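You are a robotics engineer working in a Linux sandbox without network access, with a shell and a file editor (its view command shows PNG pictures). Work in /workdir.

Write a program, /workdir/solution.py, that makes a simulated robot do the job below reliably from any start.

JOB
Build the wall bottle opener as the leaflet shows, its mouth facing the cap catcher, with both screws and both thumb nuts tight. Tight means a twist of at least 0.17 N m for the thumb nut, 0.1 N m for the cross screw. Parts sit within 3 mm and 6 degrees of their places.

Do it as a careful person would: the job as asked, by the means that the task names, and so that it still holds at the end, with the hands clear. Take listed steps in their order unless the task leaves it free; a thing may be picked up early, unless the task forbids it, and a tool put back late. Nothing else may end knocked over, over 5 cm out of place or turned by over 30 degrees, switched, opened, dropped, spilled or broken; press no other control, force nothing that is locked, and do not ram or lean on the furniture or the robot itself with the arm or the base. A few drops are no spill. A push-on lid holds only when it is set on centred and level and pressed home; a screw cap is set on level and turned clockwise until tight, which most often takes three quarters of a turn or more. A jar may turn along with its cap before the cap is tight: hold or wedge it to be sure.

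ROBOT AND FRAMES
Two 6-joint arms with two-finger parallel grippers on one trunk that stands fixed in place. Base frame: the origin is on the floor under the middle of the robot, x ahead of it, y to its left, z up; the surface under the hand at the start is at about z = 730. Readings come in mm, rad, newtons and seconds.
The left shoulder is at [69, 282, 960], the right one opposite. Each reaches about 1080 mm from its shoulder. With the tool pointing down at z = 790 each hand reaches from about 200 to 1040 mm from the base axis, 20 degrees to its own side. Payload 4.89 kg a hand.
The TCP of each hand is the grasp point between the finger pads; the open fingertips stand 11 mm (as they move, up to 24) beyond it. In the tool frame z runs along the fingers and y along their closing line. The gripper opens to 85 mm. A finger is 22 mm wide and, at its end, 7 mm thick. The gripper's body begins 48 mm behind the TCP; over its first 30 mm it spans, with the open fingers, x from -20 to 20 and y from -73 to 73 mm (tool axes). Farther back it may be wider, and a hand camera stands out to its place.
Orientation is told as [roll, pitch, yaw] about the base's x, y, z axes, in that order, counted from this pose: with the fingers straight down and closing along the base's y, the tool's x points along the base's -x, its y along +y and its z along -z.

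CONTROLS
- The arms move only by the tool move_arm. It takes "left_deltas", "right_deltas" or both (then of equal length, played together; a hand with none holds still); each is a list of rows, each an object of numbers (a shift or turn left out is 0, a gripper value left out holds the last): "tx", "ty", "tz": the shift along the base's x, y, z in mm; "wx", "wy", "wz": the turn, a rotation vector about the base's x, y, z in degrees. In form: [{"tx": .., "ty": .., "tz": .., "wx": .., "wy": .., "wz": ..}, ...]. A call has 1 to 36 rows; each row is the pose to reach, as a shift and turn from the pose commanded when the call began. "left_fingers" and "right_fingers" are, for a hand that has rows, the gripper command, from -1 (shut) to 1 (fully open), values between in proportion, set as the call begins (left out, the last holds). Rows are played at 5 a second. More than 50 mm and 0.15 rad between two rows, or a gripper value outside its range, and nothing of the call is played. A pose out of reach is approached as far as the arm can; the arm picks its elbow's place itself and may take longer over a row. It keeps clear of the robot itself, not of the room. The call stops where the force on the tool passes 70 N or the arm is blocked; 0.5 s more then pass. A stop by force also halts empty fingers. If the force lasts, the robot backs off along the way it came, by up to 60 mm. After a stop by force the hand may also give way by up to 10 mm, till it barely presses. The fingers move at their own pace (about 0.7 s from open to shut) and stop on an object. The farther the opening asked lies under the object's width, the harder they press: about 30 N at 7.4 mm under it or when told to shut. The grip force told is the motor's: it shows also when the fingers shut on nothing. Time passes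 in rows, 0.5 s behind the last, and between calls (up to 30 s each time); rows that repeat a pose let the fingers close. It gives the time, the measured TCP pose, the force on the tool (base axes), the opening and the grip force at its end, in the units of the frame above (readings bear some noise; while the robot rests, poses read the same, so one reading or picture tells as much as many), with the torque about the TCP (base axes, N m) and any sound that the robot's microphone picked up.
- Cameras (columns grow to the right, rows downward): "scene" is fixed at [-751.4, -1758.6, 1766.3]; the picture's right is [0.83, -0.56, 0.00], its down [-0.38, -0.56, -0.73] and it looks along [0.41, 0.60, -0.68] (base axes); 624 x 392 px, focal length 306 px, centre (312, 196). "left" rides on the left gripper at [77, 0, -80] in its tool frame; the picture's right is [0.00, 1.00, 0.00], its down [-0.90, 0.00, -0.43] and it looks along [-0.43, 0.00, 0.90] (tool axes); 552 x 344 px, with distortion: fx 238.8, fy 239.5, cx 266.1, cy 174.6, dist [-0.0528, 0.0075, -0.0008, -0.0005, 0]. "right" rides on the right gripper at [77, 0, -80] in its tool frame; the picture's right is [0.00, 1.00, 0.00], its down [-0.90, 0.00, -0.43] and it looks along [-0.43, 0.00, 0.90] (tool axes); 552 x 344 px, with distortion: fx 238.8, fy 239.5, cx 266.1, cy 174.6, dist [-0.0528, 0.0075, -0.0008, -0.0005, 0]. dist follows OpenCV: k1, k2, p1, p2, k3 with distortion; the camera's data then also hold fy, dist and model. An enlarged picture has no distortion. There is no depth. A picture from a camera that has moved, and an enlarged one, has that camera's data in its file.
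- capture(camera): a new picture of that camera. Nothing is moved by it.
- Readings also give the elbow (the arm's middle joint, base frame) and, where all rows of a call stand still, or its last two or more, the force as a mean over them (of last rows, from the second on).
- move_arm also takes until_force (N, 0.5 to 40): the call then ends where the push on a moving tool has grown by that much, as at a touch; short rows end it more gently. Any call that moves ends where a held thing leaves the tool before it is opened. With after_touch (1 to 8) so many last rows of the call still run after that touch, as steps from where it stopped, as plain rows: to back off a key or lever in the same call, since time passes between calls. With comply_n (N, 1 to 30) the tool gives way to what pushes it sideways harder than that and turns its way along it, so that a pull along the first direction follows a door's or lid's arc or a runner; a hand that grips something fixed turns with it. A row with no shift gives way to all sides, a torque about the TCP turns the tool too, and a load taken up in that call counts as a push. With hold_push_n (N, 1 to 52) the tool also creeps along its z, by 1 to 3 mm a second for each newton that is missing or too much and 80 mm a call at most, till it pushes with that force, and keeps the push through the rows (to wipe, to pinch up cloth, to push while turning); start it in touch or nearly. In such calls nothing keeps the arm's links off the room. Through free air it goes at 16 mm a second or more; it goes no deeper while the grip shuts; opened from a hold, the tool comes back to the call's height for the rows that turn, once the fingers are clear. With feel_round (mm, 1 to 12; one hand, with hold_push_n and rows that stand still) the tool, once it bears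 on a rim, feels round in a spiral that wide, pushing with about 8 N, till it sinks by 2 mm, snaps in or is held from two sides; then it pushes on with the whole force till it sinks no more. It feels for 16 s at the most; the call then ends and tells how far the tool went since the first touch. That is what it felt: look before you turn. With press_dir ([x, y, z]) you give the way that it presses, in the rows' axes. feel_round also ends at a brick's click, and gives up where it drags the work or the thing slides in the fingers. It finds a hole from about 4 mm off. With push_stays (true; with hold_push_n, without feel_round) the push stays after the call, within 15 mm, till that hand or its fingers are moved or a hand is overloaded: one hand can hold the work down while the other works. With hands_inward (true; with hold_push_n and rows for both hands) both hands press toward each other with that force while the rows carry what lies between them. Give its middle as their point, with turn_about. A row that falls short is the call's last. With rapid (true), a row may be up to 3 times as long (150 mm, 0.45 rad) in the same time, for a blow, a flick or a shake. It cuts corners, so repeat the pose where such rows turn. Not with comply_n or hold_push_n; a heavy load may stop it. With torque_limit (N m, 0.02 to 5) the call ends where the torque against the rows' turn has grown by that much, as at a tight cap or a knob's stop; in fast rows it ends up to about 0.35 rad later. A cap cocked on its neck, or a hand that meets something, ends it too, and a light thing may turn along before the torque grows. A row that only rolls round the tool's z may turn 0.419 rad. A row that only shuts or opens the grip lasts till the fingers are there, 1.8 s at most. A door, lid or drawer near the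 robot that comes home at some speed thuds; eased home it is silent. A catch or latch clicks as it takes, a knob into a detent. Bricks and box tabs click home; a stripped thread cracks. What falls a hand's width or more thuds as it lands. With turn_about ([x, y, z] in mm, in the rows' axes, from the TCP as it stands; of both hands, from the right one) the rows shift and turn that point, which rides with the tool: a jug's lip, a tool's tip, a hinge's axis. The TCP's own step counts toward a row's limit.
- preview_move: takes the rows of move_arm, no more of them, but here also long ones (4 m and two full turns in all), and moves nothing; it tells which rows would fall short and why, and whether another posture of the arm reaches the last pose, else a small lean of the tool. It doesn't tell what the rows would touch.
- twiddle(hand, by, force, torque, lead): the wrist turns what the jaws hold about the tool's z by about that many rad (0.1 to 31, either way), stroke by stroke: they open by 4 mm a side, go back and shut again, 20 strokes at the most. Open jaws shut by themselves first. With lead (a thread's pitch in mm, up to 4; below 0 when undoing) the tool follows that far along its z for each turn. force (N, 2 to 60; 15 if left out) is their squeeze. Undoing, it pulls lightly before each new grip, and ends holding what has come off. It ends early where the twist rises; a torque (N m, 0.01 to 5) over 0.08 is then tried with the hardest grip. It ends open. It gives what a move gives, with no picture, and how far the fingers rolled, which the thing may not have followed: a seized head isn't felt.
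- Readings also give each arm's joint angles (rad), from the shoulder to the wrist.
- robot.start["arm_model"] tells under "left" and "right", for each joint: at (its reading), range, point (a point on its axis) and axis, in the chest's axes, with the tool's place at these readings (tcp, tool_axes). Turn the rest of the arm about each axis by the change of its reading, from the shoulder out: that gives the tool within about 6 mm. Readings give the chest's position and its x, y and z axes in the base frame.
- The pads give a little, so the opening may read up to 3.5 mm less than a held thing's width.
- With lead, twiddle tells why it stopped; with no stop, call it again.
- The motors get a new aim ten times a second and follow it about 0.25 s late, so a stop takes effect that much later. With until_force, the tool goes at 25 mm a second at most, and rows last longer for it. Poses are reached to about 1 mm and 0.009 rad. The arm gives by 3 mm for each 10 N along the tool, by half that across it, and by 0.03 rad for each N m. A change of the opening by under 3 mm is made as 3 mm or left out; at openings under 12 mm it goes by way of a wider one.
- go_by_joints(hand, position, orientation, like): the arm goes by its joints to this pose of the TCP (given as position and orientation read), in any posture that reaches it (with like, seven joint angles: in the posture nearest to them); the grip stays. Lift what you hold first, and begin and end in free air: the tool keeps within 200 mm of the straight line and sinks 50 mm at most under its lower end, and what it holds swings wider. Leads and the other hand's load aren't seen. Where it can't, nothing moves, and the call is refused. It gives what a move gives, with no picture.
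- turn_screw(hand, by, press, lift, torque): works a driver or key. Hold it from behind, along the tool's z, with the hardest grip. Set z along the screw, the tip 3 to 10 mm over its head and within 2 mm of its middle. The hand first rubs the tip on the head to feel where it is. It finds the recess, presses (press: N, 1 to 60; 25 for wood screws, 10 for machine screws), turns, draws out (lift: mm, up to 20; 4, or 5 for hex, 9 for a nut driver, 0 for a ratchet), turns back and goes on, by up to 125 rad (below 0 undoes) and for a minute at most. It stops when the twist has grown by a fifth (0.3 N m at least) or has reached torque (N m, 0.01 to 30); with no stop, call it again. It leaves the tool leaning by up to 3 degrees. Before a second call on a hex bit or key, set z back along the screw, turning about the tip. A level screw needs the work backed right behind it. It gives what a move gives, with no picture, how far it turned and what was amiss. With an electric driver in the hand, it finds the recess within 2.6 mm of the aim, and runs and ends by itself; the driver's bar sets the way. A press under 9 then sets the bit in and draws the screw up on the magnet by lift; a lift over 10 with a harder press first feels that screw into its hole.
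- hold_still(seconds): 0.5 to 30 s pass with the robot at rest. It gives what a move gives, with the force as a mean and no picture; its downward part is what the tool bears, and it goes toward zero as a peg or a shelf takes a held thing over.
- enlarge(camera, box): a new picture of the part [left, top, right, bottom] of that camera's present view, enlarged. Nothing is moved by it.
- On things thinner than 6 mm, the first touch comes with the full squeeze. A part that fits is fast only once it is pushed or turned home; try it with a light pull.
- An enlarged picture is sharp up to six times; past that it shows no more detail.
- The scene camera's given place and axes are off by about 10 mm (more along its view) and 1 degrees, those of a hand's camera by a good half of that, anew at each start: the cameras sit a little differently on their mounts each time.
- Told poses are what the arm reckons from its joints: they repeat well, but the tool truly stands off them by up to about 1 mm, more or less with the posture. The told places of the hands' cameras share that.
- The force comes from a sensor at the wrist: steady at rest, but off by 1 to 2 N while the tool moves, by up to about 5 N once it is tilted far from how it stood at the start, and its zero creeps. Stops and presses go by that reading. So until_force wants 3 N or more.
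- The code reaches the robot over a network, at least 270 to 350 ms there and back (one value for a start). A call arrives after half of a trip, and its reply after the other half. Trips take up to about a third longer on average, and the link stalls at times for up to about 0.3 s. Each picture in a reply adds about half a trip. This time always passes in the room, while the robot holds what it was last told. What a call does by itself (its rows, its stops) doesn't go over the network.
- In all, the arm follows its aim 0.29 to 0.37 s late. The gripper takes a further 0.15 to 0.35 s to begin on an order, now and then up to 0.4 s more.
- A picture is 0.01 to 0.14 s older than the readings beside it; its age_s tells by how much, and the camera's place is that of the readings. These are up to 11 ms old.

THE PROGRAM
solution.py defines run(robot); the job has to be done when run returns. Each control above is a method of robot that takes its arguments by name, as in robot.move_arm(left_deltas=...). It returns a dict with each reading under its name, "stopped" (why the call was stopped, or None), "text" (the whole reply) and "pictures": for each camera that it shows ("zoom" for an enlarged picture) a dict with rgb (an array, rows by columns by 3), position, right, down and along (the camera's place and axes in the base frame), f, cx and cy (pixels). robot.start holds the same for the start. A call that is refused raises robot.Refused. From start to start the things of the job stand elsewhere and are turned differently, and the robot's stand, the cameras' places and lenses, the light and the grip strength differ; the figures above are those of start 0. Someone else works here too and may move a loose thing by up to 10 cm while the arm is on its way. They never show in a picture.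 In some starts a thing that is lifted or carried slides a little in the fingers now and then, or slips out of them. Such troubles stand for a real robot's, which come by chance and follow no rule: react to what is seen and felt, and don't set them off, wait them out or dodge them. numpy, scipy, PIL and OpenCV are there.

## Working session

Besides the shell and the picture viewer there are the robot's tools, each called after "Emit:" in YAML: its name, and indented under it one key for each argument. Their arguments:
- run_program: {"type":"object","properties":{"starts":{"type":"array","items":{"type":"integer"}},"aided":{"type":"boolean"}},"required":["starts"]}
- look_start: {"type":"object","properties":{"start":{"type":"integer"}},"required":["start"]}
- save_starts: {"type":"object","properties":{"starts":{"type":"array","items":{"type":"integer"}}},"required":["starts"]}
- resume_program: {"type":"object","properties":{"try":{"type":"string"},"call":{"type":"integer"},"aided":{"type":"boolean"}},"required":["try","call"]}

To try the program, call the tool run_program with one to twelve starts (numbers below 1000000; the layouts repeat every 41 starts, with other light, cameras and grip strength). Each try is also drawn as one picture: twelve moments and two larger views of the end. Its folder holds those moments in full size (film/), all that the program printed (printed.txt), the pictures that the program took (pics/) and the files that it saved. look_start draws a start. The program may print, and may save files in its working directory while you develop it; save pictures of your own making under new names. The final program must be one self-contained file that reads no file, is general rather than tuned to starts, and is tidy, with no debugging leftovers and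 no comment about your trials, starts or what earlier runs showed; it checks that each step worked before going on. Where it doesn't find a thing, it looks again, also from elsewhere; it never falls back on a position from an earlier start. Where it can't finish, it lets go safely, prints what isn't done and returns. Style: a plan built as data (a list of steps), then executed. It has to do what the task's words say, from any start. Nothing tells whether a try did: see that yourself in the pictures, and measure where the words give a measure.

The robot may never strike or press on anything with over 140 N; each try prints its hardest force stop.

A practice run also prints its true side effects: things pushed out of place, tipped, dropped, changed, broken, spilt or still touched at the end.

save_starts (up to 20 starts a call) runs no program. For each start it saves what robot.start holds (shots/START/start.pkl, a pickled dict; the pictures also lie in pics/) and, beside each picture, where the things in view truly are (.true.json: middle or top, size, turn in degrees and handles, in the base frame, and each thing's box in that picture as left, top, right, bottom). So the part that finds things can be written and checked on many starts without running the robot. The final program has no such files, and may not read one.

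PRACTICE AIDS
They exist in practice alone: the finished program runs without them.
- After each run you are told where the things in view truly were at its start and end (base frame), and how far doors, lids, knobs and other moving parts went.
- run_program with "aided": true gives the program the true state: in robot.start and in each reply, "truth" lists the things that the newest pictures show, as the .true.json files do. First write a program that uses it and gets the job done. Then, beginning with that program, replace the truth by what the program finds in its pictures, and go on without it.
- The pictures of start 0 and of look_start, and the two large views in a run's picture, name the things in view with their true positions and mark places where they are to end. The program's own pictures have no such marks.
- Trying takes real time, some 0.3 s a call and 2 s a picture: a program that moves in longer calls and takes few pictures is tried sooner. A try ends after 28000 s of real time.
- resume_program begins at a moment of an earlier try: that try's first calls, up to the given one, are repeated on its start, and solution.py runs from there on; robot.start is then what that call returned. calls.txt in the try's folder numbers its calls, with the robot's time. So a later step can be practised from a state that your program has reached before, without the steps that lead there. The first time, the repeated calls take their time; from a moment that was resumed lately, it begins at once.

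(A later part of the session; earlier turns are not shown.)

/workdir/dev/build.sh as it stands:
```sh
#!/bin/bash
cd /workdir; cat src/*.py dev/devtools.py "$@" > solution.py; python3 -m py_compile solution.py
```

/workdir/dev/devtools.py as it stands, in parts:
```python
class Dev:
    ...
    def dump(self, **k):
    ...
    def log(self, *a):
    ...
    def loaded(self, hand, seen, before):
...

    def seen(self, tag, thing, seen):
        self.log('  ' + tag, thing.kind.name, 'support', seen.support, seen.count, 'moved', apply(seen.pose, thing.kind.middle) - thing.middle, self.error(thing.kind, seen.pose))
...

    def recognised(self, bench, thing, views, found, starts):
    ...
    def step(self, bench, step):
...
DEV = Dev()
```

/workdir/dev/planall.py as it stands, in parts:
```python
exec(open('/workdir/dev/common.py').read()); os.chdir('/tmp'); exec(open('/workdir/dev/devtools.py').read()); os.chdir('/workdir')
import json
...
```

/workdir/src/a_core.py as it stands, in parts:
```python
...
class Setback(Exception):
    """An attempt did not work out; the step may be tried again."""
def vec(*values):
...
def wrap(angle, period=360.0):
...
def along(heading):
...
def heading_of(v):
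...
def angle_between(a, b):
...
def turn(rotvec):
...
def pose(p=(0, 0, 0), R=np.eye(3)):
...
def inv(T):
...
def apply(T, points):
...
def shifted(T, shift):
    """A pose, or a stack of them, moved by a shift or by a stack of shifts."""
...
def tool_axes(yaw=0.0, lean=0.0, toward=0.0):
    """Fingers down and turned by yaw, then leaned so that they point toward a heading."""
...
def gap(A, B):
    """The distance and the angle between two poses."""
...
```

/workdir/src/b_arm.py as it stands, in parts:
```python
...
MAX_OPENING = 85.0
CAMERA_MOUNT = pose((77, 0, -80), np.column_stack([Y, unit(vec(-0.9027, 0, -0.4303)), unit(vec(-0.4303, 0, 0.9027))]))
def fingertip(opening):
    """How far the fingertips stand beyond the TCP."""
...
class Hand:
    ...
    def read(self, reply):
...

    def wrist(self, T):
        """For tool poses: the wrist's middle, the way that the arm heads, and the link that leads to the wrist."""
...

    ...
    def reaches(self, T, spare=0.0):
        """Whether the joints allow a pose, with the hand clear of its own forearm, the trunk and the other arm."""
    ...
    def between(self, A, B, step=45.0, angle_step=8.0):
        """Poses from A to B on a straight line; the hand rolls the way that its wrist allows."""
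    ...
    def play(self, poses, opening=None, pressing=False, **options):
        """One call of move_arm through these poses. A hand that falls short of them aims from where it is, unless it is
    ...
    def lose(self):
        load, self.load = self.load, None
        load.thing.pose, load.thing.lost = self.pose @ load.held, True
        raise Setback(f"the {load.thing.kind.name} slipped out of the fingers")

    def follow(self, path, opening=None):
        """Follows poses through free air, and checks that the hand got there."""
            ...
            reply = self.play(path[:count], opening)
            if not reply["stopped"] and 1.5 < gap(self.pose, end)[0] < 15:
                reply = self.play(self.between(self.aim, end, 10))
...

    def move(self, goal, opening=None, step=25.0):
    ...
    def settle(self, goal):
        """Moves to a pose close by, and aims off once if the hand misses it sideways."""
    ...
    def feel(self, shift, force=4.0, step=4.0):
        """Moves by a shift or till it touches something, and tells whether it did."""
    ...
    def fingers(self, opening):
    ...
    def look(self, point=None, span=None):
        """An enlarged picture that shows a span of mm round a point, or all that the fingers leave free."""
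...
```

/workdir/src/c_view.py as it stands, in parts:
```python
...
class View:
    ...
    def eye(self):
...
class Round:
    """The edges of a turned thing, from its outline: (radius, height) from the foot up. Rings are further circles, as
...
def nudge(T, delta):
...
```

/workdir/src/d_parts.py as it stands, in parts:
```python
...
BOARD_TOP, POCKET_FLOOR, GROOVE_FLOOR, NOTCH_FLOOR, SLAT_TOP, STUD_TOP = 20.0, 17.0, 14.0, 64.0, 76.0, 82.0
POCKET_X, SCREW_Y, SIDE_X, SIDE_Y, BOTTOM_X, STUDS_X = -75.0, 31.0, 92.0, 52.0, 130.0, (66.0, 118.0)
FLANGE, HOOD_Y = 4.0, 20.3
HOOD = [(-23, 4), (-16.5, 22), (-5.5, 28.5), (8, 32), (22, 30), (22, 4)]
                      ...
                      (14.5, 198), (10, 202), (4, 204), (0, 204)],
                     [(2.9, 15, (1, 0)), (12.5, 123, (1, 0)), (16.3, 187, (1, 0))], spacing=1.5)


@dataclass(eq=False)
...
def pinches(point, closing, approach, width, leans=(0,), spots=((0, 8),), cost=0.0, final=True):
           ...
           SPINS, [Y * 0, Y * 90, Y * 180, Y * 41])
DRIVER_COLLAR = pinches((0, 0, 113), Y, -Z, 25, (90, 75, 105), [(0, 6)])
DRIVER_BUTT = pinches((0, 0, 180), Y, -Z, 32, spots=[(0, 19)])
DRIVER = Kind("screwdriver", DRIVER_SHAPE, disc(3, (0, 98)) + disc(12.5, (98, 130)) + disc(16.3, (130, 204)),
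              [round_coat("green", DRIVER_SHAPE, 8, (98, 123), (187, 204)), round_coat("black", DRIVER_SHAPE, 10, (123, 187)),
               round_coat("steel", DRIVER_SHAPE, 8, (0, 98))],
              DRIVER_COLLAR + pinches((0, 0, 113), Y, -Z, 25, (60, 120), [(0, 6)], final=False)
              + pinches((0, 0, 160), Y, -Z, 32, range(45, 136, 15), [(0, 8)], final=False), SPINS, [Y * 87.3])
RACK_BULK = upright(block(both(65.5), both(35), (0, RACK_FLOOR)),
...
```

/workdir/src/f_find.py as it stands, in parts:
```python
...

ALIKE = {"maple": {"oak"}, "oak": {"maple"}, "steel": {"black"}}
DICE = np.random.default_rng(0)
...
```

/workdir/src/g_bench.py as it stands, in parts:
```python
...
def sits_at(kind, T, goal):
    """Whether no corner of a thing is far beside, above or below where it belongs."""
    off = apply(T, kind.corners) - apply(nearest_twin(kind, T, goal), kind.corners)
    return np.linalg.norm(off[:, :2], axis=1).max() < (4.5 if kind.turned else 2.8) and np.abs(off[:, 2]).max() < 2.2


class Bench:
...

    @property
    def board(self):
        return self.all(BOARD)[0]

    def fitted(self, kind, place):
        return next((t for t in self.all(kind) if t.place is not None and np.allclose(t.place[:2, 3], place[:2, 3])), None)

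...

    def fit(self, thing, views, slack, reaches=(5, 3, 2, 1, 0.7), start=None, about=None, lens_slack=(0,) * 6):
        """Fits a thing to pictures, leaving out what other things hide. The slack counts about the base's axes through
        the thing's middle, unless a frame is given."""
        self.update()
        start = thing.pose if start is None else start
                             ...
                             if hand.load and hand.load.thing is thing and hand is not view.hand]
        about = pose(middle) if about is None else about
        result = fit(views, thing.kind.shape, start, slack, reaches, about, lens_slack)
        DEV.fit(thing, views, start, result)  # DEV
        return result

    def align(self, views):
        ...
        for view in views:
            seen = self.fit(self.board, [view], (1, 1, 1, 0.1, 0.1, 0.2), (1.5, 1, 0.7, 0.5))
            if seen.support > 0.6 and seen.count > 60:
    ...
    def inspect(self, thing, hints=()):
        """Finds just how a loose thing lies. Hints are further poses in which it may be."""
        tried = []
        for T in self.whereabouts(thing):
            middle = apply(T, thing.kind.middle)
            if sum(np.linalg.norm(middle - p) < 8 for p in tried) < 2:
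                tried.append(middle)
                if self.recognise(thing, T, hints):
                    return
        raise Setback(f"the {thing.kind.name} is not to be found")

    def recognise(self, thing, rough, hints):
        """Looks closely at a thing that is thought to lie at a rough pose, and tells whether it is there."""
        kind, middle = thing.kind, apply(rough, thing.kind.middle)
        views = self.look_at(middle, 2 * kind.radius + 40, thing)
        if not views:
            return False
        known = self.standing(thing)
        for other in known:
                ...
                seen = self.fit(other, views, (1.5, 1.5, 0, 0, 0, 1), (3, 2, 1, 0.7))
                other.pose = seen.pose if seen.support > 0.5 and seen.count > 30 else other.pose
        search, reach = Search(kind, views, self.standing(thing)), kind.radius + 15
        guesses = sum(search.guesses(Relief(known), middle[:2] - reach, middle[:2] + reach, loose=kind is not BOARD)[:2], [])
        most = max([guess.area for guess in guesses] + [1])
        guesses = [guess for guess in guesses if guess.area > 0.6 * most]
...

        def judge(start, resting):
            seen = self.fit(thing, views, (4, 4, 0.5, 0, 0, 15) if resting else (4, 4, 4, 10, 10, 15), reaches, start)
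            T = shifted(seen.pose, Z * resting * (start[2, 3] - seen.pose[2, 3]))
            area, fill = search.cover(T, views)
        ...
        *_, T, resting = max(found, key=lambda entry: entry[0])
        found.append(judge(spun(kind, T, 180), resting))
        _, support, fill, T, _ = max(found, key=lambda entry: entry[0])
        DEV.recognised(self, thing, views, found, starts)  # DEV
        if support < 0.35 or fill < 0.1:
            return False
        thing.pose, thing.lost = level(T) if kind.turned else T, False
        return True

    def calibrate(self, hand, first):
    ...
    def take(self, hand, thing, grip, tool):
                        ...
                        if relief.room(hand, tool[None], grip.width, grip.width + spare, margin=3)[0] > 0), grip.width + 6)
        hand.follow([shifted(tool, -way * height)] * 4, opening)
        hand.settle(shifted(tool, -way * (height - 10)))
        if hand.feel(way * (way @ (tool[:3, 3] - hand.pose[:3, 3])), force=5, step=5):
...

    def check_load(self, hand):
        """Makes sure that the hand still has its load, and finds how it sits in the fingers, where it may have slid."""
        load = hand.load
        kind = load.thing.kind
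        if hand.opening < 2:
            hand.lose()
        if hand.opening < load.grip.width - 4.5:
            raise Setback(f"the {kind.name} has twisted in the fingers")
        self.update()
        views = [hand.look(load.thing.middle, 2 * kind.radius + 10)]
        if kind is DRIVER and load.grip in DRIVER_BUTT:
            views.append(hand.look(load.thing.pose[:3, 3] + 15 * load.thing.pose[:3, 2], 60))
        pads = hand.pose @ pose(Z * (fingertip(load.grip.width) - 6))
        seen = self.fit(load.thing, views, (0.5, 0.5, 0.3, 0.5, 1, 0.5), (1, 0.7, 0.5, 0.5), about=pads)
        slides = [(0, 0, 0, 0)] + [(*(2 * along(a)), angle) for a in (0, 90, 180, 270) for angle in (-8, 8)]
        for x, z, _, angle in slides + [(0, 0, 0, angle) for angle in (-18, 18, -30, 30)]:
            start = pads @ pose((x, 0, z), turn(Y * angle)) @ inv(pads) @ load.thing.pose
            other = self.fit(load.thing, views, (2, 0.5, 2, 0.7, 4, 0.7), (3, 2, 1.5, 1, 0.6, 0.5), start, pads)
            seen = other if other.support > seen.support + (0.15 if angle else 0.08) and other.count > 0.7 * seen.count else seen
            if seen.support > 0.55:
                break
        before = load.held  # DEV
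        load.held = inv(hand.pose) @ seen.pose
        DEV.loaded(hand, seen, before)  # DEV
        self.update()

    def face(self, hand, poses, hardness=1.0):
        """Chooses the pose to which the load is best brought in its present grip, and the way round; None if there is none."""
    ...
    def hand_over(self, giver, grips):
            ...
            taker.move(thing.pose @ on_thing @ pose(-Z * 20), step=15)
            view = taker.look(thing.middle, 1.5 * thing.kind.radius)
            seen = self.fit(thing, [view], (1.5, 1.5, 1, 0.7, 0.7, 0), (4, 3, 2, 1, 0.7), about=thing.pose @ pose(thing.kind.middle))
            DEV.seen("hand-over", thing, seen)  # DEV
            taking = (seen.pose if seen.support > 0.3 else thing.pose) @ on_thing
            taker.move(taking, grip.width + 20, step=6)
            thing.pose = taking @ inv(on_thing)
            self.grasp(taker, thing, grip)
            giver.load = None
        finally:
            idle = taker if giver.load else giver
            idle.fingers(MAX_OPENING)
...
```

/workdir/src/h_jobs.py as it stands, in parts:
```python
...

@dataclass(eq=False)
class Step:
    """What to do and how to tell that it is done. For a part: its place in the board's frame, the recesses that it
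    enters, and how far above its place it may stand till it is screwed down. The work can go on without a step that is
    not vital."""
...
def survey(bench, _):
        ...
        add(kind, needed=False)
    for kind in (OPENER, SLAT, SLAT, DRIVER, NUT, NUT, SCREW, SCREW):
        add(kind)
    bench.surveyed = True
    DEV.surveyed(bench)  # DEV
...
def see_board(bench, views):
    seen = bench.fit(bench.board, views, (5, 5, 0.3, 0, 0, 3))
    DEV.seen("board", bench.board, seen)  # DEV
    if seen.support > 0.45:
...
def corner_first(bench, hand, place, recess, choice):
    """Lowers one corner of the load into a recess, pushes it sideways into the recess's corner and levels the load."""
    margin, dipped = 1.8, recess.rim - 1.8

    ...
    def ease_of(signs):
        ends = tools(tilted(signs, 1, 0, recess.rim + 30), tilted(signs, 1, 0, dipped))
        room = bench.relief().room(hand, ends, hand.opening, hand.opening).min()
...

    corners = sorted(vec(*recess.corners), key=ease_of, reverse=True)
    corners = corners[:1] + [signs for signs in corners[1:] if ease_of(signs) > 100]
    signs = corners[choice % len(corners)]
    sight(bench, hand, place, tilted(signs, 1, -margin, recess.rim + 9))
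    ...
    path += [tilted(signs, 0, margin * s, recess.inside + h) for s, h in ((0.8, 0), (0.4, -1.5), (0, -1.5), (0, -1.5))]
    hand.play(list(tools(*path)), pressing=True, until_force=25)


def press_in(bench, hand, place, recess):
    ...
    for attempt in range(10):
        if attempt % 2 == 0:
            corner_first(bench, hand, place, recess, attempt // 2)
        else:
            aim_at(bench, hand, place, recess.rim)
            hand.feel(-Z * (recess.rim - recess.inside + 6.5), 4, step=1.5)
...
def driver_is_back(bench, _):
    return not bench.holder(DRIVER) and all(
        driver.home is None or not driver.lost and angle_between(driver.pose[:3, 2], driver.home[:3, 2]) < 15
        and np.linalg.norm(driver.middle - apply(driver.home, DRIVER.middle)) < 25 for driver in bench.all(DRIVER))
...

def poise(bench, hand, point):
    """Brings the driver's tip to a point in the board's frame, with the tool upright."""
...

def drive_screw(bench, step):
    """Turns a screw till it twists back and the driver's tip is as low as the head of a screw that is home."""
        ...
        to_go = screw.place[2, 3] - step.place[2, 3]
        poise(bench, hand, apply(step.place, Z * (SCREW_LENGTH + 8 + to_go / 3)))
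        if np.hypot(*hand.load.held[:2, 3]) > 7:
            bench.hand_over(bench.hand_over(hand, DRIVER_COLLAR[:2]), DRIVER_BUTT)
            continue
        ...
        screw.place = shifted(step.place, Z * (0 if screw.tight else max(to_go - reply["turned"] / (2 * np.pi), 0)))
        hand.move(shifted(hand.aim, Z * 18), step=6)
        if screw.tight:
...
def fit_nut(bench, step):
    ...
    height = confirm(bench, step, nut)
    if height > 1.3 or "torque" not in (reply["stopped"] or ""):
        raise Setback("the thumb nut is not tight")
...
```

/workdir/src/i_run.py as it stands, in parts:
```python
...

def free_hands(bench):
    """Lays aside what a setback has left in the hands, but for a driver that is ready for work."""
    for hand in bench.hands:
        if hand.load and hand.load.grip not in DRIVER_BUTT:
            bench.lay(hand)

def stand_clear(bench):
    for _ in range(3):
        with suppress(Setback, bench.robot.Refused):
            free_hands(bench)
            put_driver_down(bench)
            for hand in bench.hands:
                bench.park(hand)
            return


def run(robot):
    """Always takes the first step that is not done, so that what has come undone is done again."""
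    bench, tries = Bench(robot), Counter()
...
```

View /workdir/pics/a.png

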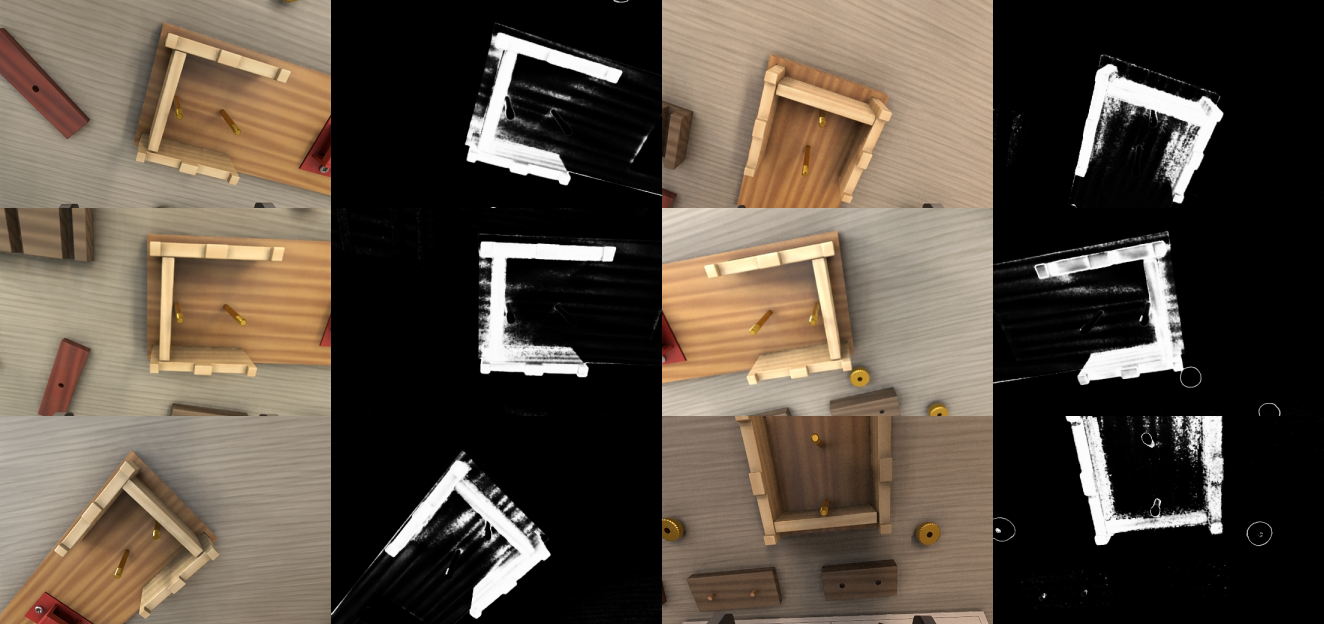

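```bash
cd /workdir && cp -r src old/src_ctx6 && python3 - <<'E'
import re
def sub(f,a,b,n=1):
    s=open(f).read(); assert s.count(a)>=1,(f,a); open(f,'w').write(s.replace(a,b) if n==0 else s.replace(a,b,n))
A,B,C,D,E_,F,G,H,I=['src/'+x for x in 'a_core.py b_arm.py c_view.py d_parts.py e_plan.py f_find.py g_bench.py h_jobs.py i_run.py'.split()]
# arm
sub(B,'''        load.thing.pose, load.thing.lost = self.pose @ load.held, True
''','''        load.thing.pose, load.thing.lost = self.pose @ load.held, True
        self.fingers(load.grip.width + 10)
''')
sub(B,'1.5 < gap(self.pose, end)[0] < 15:','1.5 < gap(self.pose, end)[0] < 40:')
# parts
sub(D,'FLANGE, HOOD_Y = 4.0, 20.3','FLANGE, HOOD_Y = 4.0, 21.0')
sub(D,'''

@dataclass(eq=False)
class Grip:''','''SHAFT_SHAPE = Round([(0, 0), (0.8, 0), (2.8, 2.6), (2.9, 85), (0, 85)], [(2.9, 15, (1, 0))], open_top=True)


@dataclass(eq=False)
class Grip:''') if False else None
sub(D,'''(16.3, 187, (1, 0))], spacing=1.5)
''','''(16.3, 187, (1, 0))], spacing=1.5)
SHAFT_SHAPE = Round([(0, 0), (0.8, 0), (2.8, 2.6), (2.9, 65)], [(2.9, 15, (1, 0))])
''')
sub(D,'''DRIVER_COLLAR = pinches((0, 0, 113), Y, -Z, 25, (90, 75, 105), [(0, 6)])
DRIVER_BUTT = pinches((0, 0, 180), Y, -Z, 32, spots=[(0, 19)])''','''DRIVER_COLLAR = pinches((0, 0, 113), Y, -Z, 27, (90, 75, 105), [(0, 6)])
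DRIVER_BUTT = pinches((0, 0, 180), Y, -Z, 32.6, spots=[(0, 19)])''')
sub(D,'''              [round_coat("green", DRIVER_SHAPE, 8, (98, 123), (187, 204)), round_coat("black", DRIVER_SHAPE, 10, (123, 187)),
               round_coat("steel", DRIVER_SHAPE, 8, (0, 98))],
              DRIVER_COLLAR + pinches((0, 0, 113), Y, -Z, 25, (60, 120), [(0, 6)], final=False)
              + pinches((0, 0, 160), Y, -Z, 32, range''','''              [round_coat("green", DRIVER_SHAPE, 8, (98, 123), (187, 204)),
               round_coat("black", DRIVER_SHAPE, 8, (0, 15), (123, 187)), round_coat("steel", DRIVER_SHAPE, 8, (15, 98))],
              DRIVER_COLLAR + pinches((0, 0, 113), Y, -Z, 27, (60, 120), [(0, 6)], final=False)
              + pinches((0, 0, 160), Y, -Z, 32.6, range''')
sub(F,'ALIKE = {"maple": {"oak"}, "oak": {"maple"}, "steel": {"black"}}','ALIKE = {"oak": {"maple"}, "steel": {"black"}}')
# bench
sub(G,'''    """Whether no corner of a thing is far beside, above or below where it belongs."""
    off = apply(T, kind.corners) - apply(nearest_twin(kind, T, goal), kind.corners)
    return np.linalg.norm(off[:, :2], axis=1).max() < (4.5 if kind.turned else 2.8) and np.abs(off[:, 2]).max() < 2.2
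''','''    """Whether a thing is seen to be where it belongs: each corner of it, or the middle and the axis of a turned one."""
    goal, points = nearest_twin(kind, T, goal), [kind.middle] if kind.turned else kind.corners
    off = apply(T, points) - apply(goal, points)
    return np.linalg.norm(off[:, :2], axis=1).max() < 3 and np.abs(off[:, 2]).max() < 3.4 and gap(T, goal)[1] < 20


def slips(axis, *amounts):
    """Nudges along one of the six ways to move, each amount in both directions."""
    return [np.eye(6)[axis] * amount * sign for amount in amounts for sign in (1, -1)]
''')
sub(G,'''    def fit(self, thing, views, slack, reaches=(5, 3, 2, 1, 0.7), start=None, about=None, lens_slack=(0,) * 6):
        """Fits a thing to pictures, leaving out what other things hide. The slack counts about the base's axes through
        the thing's middle, unless a frame is given."""
''','''    def fit(self, thing, views, slack, reaches=(5, 3, 2, 1, 0.7), start=None, about=None, sweeps=(), enough=0.85,
            shape=None, **options):
        """Fits a thing to pictures, leaving out what other things hide. The slack counts about the base's axes through
        the thing's middle, unless a frame is given. Till the fit is good enough, each sweep tries the best so far anew
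        with each of its nudges."""
''')
sub(G,'''        about = pose(middle) if about is None else about
        result = fit(views, thing.kind.shape, start, slack, reaches, about, lens_slack)
        DEV.fit(thing, views, start, result)  # DEV
        return result
''','''        about, shape = pose(middle) if about is None else about, shape or thing.kind.shape
        best = fit(views, shape, start, slack, reaches, about, **options)
        for sweep in sweeps:
            for change in sweep:
                if best.support < enough:
                    other = fit(views, shape, nudge(about, change) @ inv(about) @ start, slack, reaches, about)
                    best = other if other.support > best.support + 0.02 and other.count > 0.7 * best.count else best
            start = best.pose
        DEV.fit(thing, views, start, best)  # DEV
        return best
''')
sub(G,'''        tried = []
        for T in self.whereabouts(thing):
            middle = apply(T, thing.kind.middle)
            if sum(np.linalg.norm(middle - p) < 8 for p in tried) < 2:
                tried.append(middle)
                if self.recognise(thing, T, hints):
                    return
        raise Setback(f"the {thing.kind.name} is not to be found")

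    def recognise(self, thing, rough, hints):
        """Looks closely at a thing that is thought to lie at a rough pose, and tells whether it is there."""
        kind, middle = thing.kind, apply(rough, thing.kind.middle)
        views = self.look_at(middle, 2 * kind.radius + 40, thing)
        if not views:
            return False
''','''        tried, best = [], (0, None)
        for T in self.whereabouts(thing):
            middle = apply(T, thing.kind.middle)
            if sum(np.linalg.norm(middle - p) < 8 for p in tried) < 2:
                tried.append(middle)
                best = max(best, self.recognise(thing, T, hints), key=lambda result: result[0])
                if best[0] > 0.47:
                    break
        if best[0] < 0.35:
            raise Setback(f"the {thing.kind.name} is not to be found")
        thing.pose, thing.lost = level(best[1]) if thing.kind.turned else best[1], False

    def recognise(self, thing, rough, hints):
        """Looks closely at a thing that is thought to lie at a rough pose: how well it shows there, and in which pose."""
        kind, middle = thing.kind, apply(rough, thing.kind.middle)
        views = self.look_at(middle, 2 * kind.radius + 40, thing)
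        if not views:
            return 0, rough
''')
sub(G,'''                other.pose = seen.pose if seen.support > 0.5 and seen.count > 30 else other.pose
''','''                other.pose = seen.pose if seen.support > 0.5 and seen.count > 30 else other.pose
                if other is self.board:
                    self.align(views)
''')
sub(G,'''        most = max([guess.area for guess in guesses] + [1])''','''        most = max([guess.area for guess in guesses] + [0.2 * kind.radius ** 2])''')
sub(G,'''        def judge(start, resting):
            seen = self.fit(thing, views, (4, 4, 0.5, 0, 0, 15) if resting else (4, 4, 4, 10, 10, 15), reaches, start)
''','''        def judge(start, resting, sweeps=()):
            slack = (4, 4, 0.5, 0, 0, 15) if resting else (4, 4, 4, 10, 10, 15)
            seen = self.fit(thing, views, slack, reaches, start, sweeps=sweeps)
''')
sub(G,'''        found.append(judge(spun(kind, T, 180), resting))
        _, support, fill, T, _ = max(found, key=lambda entry: entry[0])
        DEV.recognised(self, thing, views, found, starts)  # DEV
        if support < 0.35 or fill < 0.1:
            return False
        thing.pose, thing.lost = level(T) if kind.turned else T, False
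        return True
''','''        found += [judge(spun(kind, T, 180), resting), judge(T, resting, [slips(0, reaches[0]), slips(1, reaches[0])])]
        _, support, fill, T, _ = max(found, key=lambda entry: entry[0])
        DEV.recognised(self, thing, views, found, starts)  # DEV
        return support * (fill > 0.1 or support > 0.7), T
''')
sub(G,'''        hand.follow([shifted(tool, -way * height)] * 4, opening)
''','''        above = shifted(tool, -way * height)
        hand.follow(hand.between(hand.aim, above) + [above] * 3, opening)
''')
s=open(G).read()
a=s.index('    def check_load(self, hand):'); b=s.index('    def face(self, hand')
s=s[:a]+'''    def check_load(self, hand):
        """Makes sure that the hand still has its load, and finds how it sits in the fingers, where it may have slid."""
        load = hand.load
        kind = load.thing.kind
        if hand.opening < 2:
            hand.lose()
        if hand.opening < load.grip.width - 5:
            raise Setback(f"the {kind.name} has twisted in the fingers")
        self.update()
        if load.grip in DRIVER_BUTT:
            return
        views, pads = [hand.look(load.thing.middle, 2 * kind.radius + 10)], hand.pads
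        seen = self.fit(load.thing, views, (0.5, 0.5, 0.3, 0.5, 1, 0.5), (1, 0.7, 0.5, 0.5), about=pads)
        slides = [(0, 0, 0)] + [(*(2 * along(a))[:2], angle) for a in (0, 90, 180, 270) for angle in (-8, 8)]
        for x, z, angle in slides + [(0, 0, angle) for angle in (-18, 18, -30, 30)] + [(x, 0, 0) for x in (-6, 6, -11, 11)]:
            start = pads @ pose((x, 0, z), turn(Y * angle)) @ inv(pads) @ load.thing.pose
            other = self.fit(load.thing, views, (2, 0.5, 2, 0.7, 4, 0.7), (3, 2, 1.5, 1, 0.6, 0.5), start, pads)
            better = other.support > seen.support + (0.15 if x or angle else 0.08) and other.count > 0.7 * seen.count
            seen = other if better else seen
            if seen.support > 0.55:
                break
        before = load.held  # DEV
        load.held = inv(hand.pose) @ seen.pose
        DEV.loaded(hand, seen, before)  # DEV
        self.update()

'''+s[b:]
a=s.index('            view = taker.look(thing.middle, 1.5'); b=s.index('            taker.move(taking, grip.width + 20')
s=s[:a]+'''            view = taker.look(thing.middle, 1.5 * thing.kind.radius)
            pivot = thing.pose @ pose(load.grip.tool[:3, 3] * Z)
            pivot[:3, :2] = np.column_stack([np.cross(giving[:3, 1], pivot[:3, 2]), giving[:3, 1]])
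            seen = self.fit(thing, [view], (2, 2, 2, 1, 3, 0), (4, 3, 2, 1, 0.7), about=pivot, enough=0.7,
                            sweeps=[slips(4, 2.5, 5, 8, 12), slips(2, 5, 10, 15), slips(3, 2, 4), slips(4, 2, 4)])
            DEV.seen("hand-over", thing, seen)  # DEV
            if seen.support < 0.3:
                raise Setback(f"the {thing.kind.name} is not where the other hand has it")
            taking = seen.pose @ on_thing
'''+s[b:]
open(G,'w').write(s)
sub(B,'''    def wrist(self, T):''','''    @property
    def pads(self):
        """The tool's axes at the point where the fingers pinch their load."""
        return self.pose @ pose(Z * (fingertip(self.load.grip.width) - 6))

    def wrist(self, T):''')
# jobs
sub(H,'''    for kind in (OPENER, SLAT, SLAT, DRIVER, NUT, NUT, SCREW, SCREW):
        add(kind)
''','''    for kind in (OPENER, SLAT, SLAT, NUT, NUT):
        add(kind)
    bench.inspect(add(DRIVER))
    for kind in (SCREW, SCREW):
        add(kind)
''')
sub(H,'''    seen = bench.fit(bench.board, views, (5, 5, 0.3, 0, 0, 3))
''','''    seen = bench.fit(bench.board, views, (5, 5, 0.3, 0, 0, 3), sweeps=[slips(0, 6, 12), slips(1, 6, 12)], enough=0.8)
''')
s=open(H).read()
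a=s.index('def poise(bench, hand, point):'); b=s.index('def drive_screw')
s=s[:a]+'''def side_vantage(bench, watcher, point, eye):
    """A tool pose from which a hand's camera sees a point from the side, square to how it is seen from another eye."""
    options, relief = [], bench.relief()
    for aside, distance, lean in itertools.product(range(0, 81, 16), (400, 470), (25, 12, 38)):
        heading = heading_of(point - watcher.base) - watcher.sign * aside
        R = tool_axes(heading, lean, heading)
        T = pose(point - R @ apply(CAMERA_MOUNT, Z * distance), R)
        apart = abs(wrap(heading - heading_of(point - eye)))
        if apart > 45 and watcher.reaches(T, 10) and relief.room(watcher, T[None], 85, 85, margin=8)[0] > 12:
            options.append((abs(apart - 85) / 30 + abs(lean - 25) / 13 + distance / 140 + 2 * failures(T, bench.shunned), T))
    if not options:
        raise Setback(f"the {watcher.side} hand cannot watch the screwdriver")
    return min(options, key=lambda option: option[0])[1]


def find_tip(bench, hand, point):
    """Finds how the driver sits in the hand that has it over the board: by that hand's camera, which cannot tell how it
    leans toward itself, and by the other hand's camera from the side."""
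    watcher, driver = bench.other(hand), hand.load.thing
    vantage = side_vantage(bench, watcher, point + Z * 70, apply(hand.pose, CAMERA_MOUNT[:3, 3]))
    if gap(vantage, watcher.aim)[0] > 40:
        bench.shunned.append(vantage)
        bench.cross(watcher, vantage, MAX_OPENING)
        bench.shunned.pop()
    bench.check_load(hand)
    wide, side = watcher.look(bench.board.middle - Z * 20, 260), watcher.look(apply(driver.pose, Z * 60), 140)
    bench.align([wide])
    side.frame = wide.frame
    views = [hand.look(apply(driver.pose, Z * 20), 70), side]
    rough = bench.fit(driver, views, (1.5, 0.7, 2, 1, 1.5, 0), (3, 2, 1.5, 1, 0.7), about=hand.pads,
                      sweeps=[slips(3, 1.5, 3, 4.5), slips(4, 1.5, 3, 4.5, 6), slips(2, 4, 8, 12)], enough=0.75)
    seen = bench.fit(driver, views, (0.5, 0.3, 0.5, 0.5, 0.5, 0), (2, 1.5, 1, 0.6), rough.pose, hand.pads,
                     shape=SHAFT_SHAPE, sweeps=[slips(3, 0.8), slips(4, 0.8)], enough=0.75)
    DEV.tip(hand, rough, seen)  # DEV
    if max(rough.support, seen.support) < 0.35:
        raise Setback("the screwdriver's tip is not to be seen")
    hand.load.held = inv(hand.pose) @ seen.pose


def poise(bench, hand, point):
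    """Brings the driver's tip to a point in the board's frame, with the tool upright."""
    def tool(lift):
        tip = apply(bench.board.pose, point + Z * lift)
        R = tool_axes(hand.heading(tip))
        return pose(tip - R @ hand.load.held[:3, 3], R)

    for _ in range(3):
        if gap(tool(24), hand.aim)[0] > 30:
            bench.travel(hand, tool(24))
        else:
            hand.move(tool(24))
        if see_board(bench, [hand.look(apply(bench.board.pose, point), 200)]):
            find_tip(bench, hand, apply(bench.board.pose, point))
            hand.move(tool(24))
            hand.move(tool(5), step=8)
            return hand.settle(tool(0))
        bench.inspect(bench.board)
    raise Setback("the board is not where it was seen")


'''+s[b:]
open(H,'w').write(s)
sub(H,'''        poise(bench, hand, apply(step.place, Z * (SCREW_LENGTH + 8 + to_go / 3)))
        if np.hypot(*hand.load.held[:2, 3]) > 7:
''','''        poise(bench, hand, apply(step.place, Z * (SCREW_LENGTH + 7 + to_go * 0.8)))
        if np.linalg.norm((hand.load.held[:3, 3] - Z * DRIVER_BUTT[0].tool[2, 3]) / (8, 8, 16)) > 1:
''')
sub(H,'''        hand.move(shifted(hand.aim, Z * 18), step=6)''','''        hand.move(shifted(hand.aim, Z * 24), step=8)''')
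sub(H,'angle_between(driver.pose[:3, 2], driver.home[:3, 2]) < 15','angle_between(driver.pose[:3, 2], driver.home[:3, 2]) < 20')
sub(H,'if height > 1.3 or','if height > 2 or')
sub(H,'''        ends = tools(tilted(signs, 1, 0, recess.rim + 30), tilted(signs, 1, 0, dipped))''','''        ends = tools(tilted(signs, 1, 0, recess.rim + 75), tilted(signs, 1, 0, dipped))''')
sub(H,'''    corners = sorted(vec(*recess.corners), key=ease_of, reverse=True)
    corners = corners[:1] + [signs for signs in corners[1:] if ease_of(signs) > 100]
    signs''','''    corners = [signs for signs in sorted(vec(*recess.corners), key=ease_of, reverse=True) if ease_of(signs) > 100]
    if not corners:
        return False
    signs''')
sub(H,'''    hand.play(list(tools(*path)), pressing=True, until_force=25)
''','''    hand.play(list(tools(*path)), pressing=True, until_force=25)
    return True
''')
sub(H,'''        if attempt % 2 == 0:
            corner_first(bench, hand, place, recess, attempt // 2)
        else:
''','''        if attempt % 2 or not corner_first(bench, hand, place, recess, attempt // 2):
''')
sub(H,'''levels the load."""''','''levels the load.
    Tells whether the hand had the room and the reach for that."""''')
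sub('dev/devtools.py','''    def seen(self, tag''','''    def tip(self, hand, rough, seen):
        held = inv(hand.pose) @ seen.pose
        self.log('  tip support', rough.support, seen.support, 'held', held[:3, 3], 'rough', (inv(hand.pose) @ rough.pose)[:3, 3], 'was', hand.load.held[:3, 3])
        self.dump(what='best', n=self.n, kind=DRIVER.name, pose=seen.pose, was=hand.pose @ hand.load.held, pads=hand.pads)

    def seen(self, tag''')
E
cat dev/tsurvey.py; cat dev/rall.py
```

```text
"""tsurvey.py RUN... : replays the survey on saved pictures"""
__name__='x'
exec(open('/workdir/dev/planall.py').read())
for name in sys.argv[1:]:
    r=Run(name); things,st=r.things(20); rb=Rb(); rb.start=pickle.load(open('shots/0/start.pkl','rb')); b=Bench(rb)
    views=[r.view(n) for n in range(1,13)]; DEV.truth={}
    for n in range(1,21): DEV.note(r.meta[n])
    b.overview=lambda:views
    def cal(hand,first):
        m=next(m for n,m in r.meta.items() if n>20 and m['side']==hand.side) if any(n>20 and m['side']==hand.side for n,m in r.meta.items()) else None
        for v in views:
            if m and v.hand.side==hand.side: v.hand.lens_error,v.hand.offset=m['lens'],m['offset']
        b.board.pose=things[0].pose
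    b.calibrate=cal
    def sv(bench):
        for t in bench.things:
            e=DEV.error(t.kind,t.pose,list(DEV.truth.values()))
            print('  ',t.kind.name,'LOST'*t.lost,t.middle.round(),e)
    DEV.surveyed=sv
    print(name); survey(b,None)
"""rall.py KIND RUN... : re-runs every recognise of a kind"""
__name__='x'
import sys
args=sys.argv[1:]; sys.argv=['x']
exec(open('/workdir/dev/recog.py').read())
for name in args[1:]:
    r=Run(name)
    for row in r.rows:
        if row['what']=='state' and 'index' in row and args[0] in row['things'][row['index']][0]:
            th,ok,views,out=replay(r,row['n'])
            best=max(out['found'],key=lambda e:e[0])
            print(name,row['n'],ok,np.round(best[:3],2),apply(best[3],th.kind.middle).round(),DEV.error(th.kind,best[3]),np.round([f[1] for f in out['found']],2),flush=True)
```

```bash
cd /workdir && cat > dev/sub.py <<'E'
def sub(f,a,b,n=1):
    f={'a':'a_core','b':'b_arm','c':'c_view','d':'d_parts','e':'e_plan','f':'f_find','g':'g_bench','h':'h_jobs','i':'i_run'}.get(f,f)
    f=f if '/' in f else f'/workdir/src/{f}.py'
    s=open(f).read(); assert a in s,(f,a); open(f,'w').write(s.replace(a,b) if n==0 else s.replace(a,b,n))
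def between(f,a,b,new):
    f={'a':'a_core','b':'b_arm','c':'c_view','d':'d_parts','e':'e_plan','f':'f_find','g':'g_bench','h':'h_jobs','i':'i_run'}.get(f,f)
    f=f if '/' in f else f'/workdir/src/{f}.py'
    s=open(f).read(); i=s.index(a); j=s.index(b,i); open(f,'w').write(s[:i]+new+s[j:])
E
python3 - <<'E'
exec(open('/workdir/dev/sub.py').read())
between('g','            pivot = thing.pose @ pose(load','            DEV.seen("hand-over"','''            sweeps = [slips(4, 2.5, 5, 8, 12), slips(0 if grip in DRIVER_BUTT else 2, 5, 10, 15), slips(3, 3), slips(4, 2, 4)]
            seen = self.fit(thing, [view], (2, 2, 2, 1, 3, 1), (4, 3, 2, 1, 0.7), about=giver.pads, sweeps=sweeps, enough=0.7)
''')
sub('g','(1, 1, 1, 0.1, 0.1, 0.2), (1.5, 1, 0.7, 0.5))','(1.5, 1.5, 1.5, 0.1, 0.1, 0.2), (3, 2, 1, 0.7, 0.5))')
between('i','def stand_clear','def run','''def stand_clear(bench):
    """Empties the hands, as gently as still works, and moves them out of the way."""
    for gently in (True, True, False, False):
        with suppress(Setback, bench.robot.Refused):
            free_hands(bench, keep_driver=gently)
            put_driver_down(bench)
            for hand in bench.hands:
                bench.park(hand)
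            return


''')
sub('i','def free_hands(bench):','def free_hands(bench, keep_driver=True):')
sub('i','if hand.load and hand.load.grip not in DRIVER_BUTT:','if hand.load and not (keep_driver and hand.load.grip in DRIVER_BUTT):')
E
cat > dev/x_driver.py <<'E'


def try_driver(bench, step):
    for k in range(2):
        hand = take_driver(bench)
        for place in SCREW_PLACES[k:k + 1]:
            poise(bench, hand, apply(place, Z * (SCREW_LENGTH + 12)))
            hand.look(apply(bench.board.pose, place[:3, 3]), 60)
            bench.other(hand).look(apply(bench.board.pose, place[:3, 3]) + Z * 25, 70)
            hand.feel(-Z * 30, 3.5, step=3)
            DEV.log("touch", over(bench, hand, place)[:3, 3] - Z * (POCKET_FLOOR - place[2, 3]), hand.force)
            hand.move(shifted(hand.aim, Z * 45), step=8)
        if k == 0:
            bench.hand_over(bench.hand_over(hand, DRIVER_COLLAR[:2]), DRIVER_BUTT)
    put_driver_down(bench)
    bench.tested = True


PLAN = [PLAN[0], Step("try the driver", try_driver, lambda bench, _: getattr(bench, "tested", False))]
TRIES = 3
E
dev/build.sh dev/x_driver.py && echo ok
```

```text
ok
```

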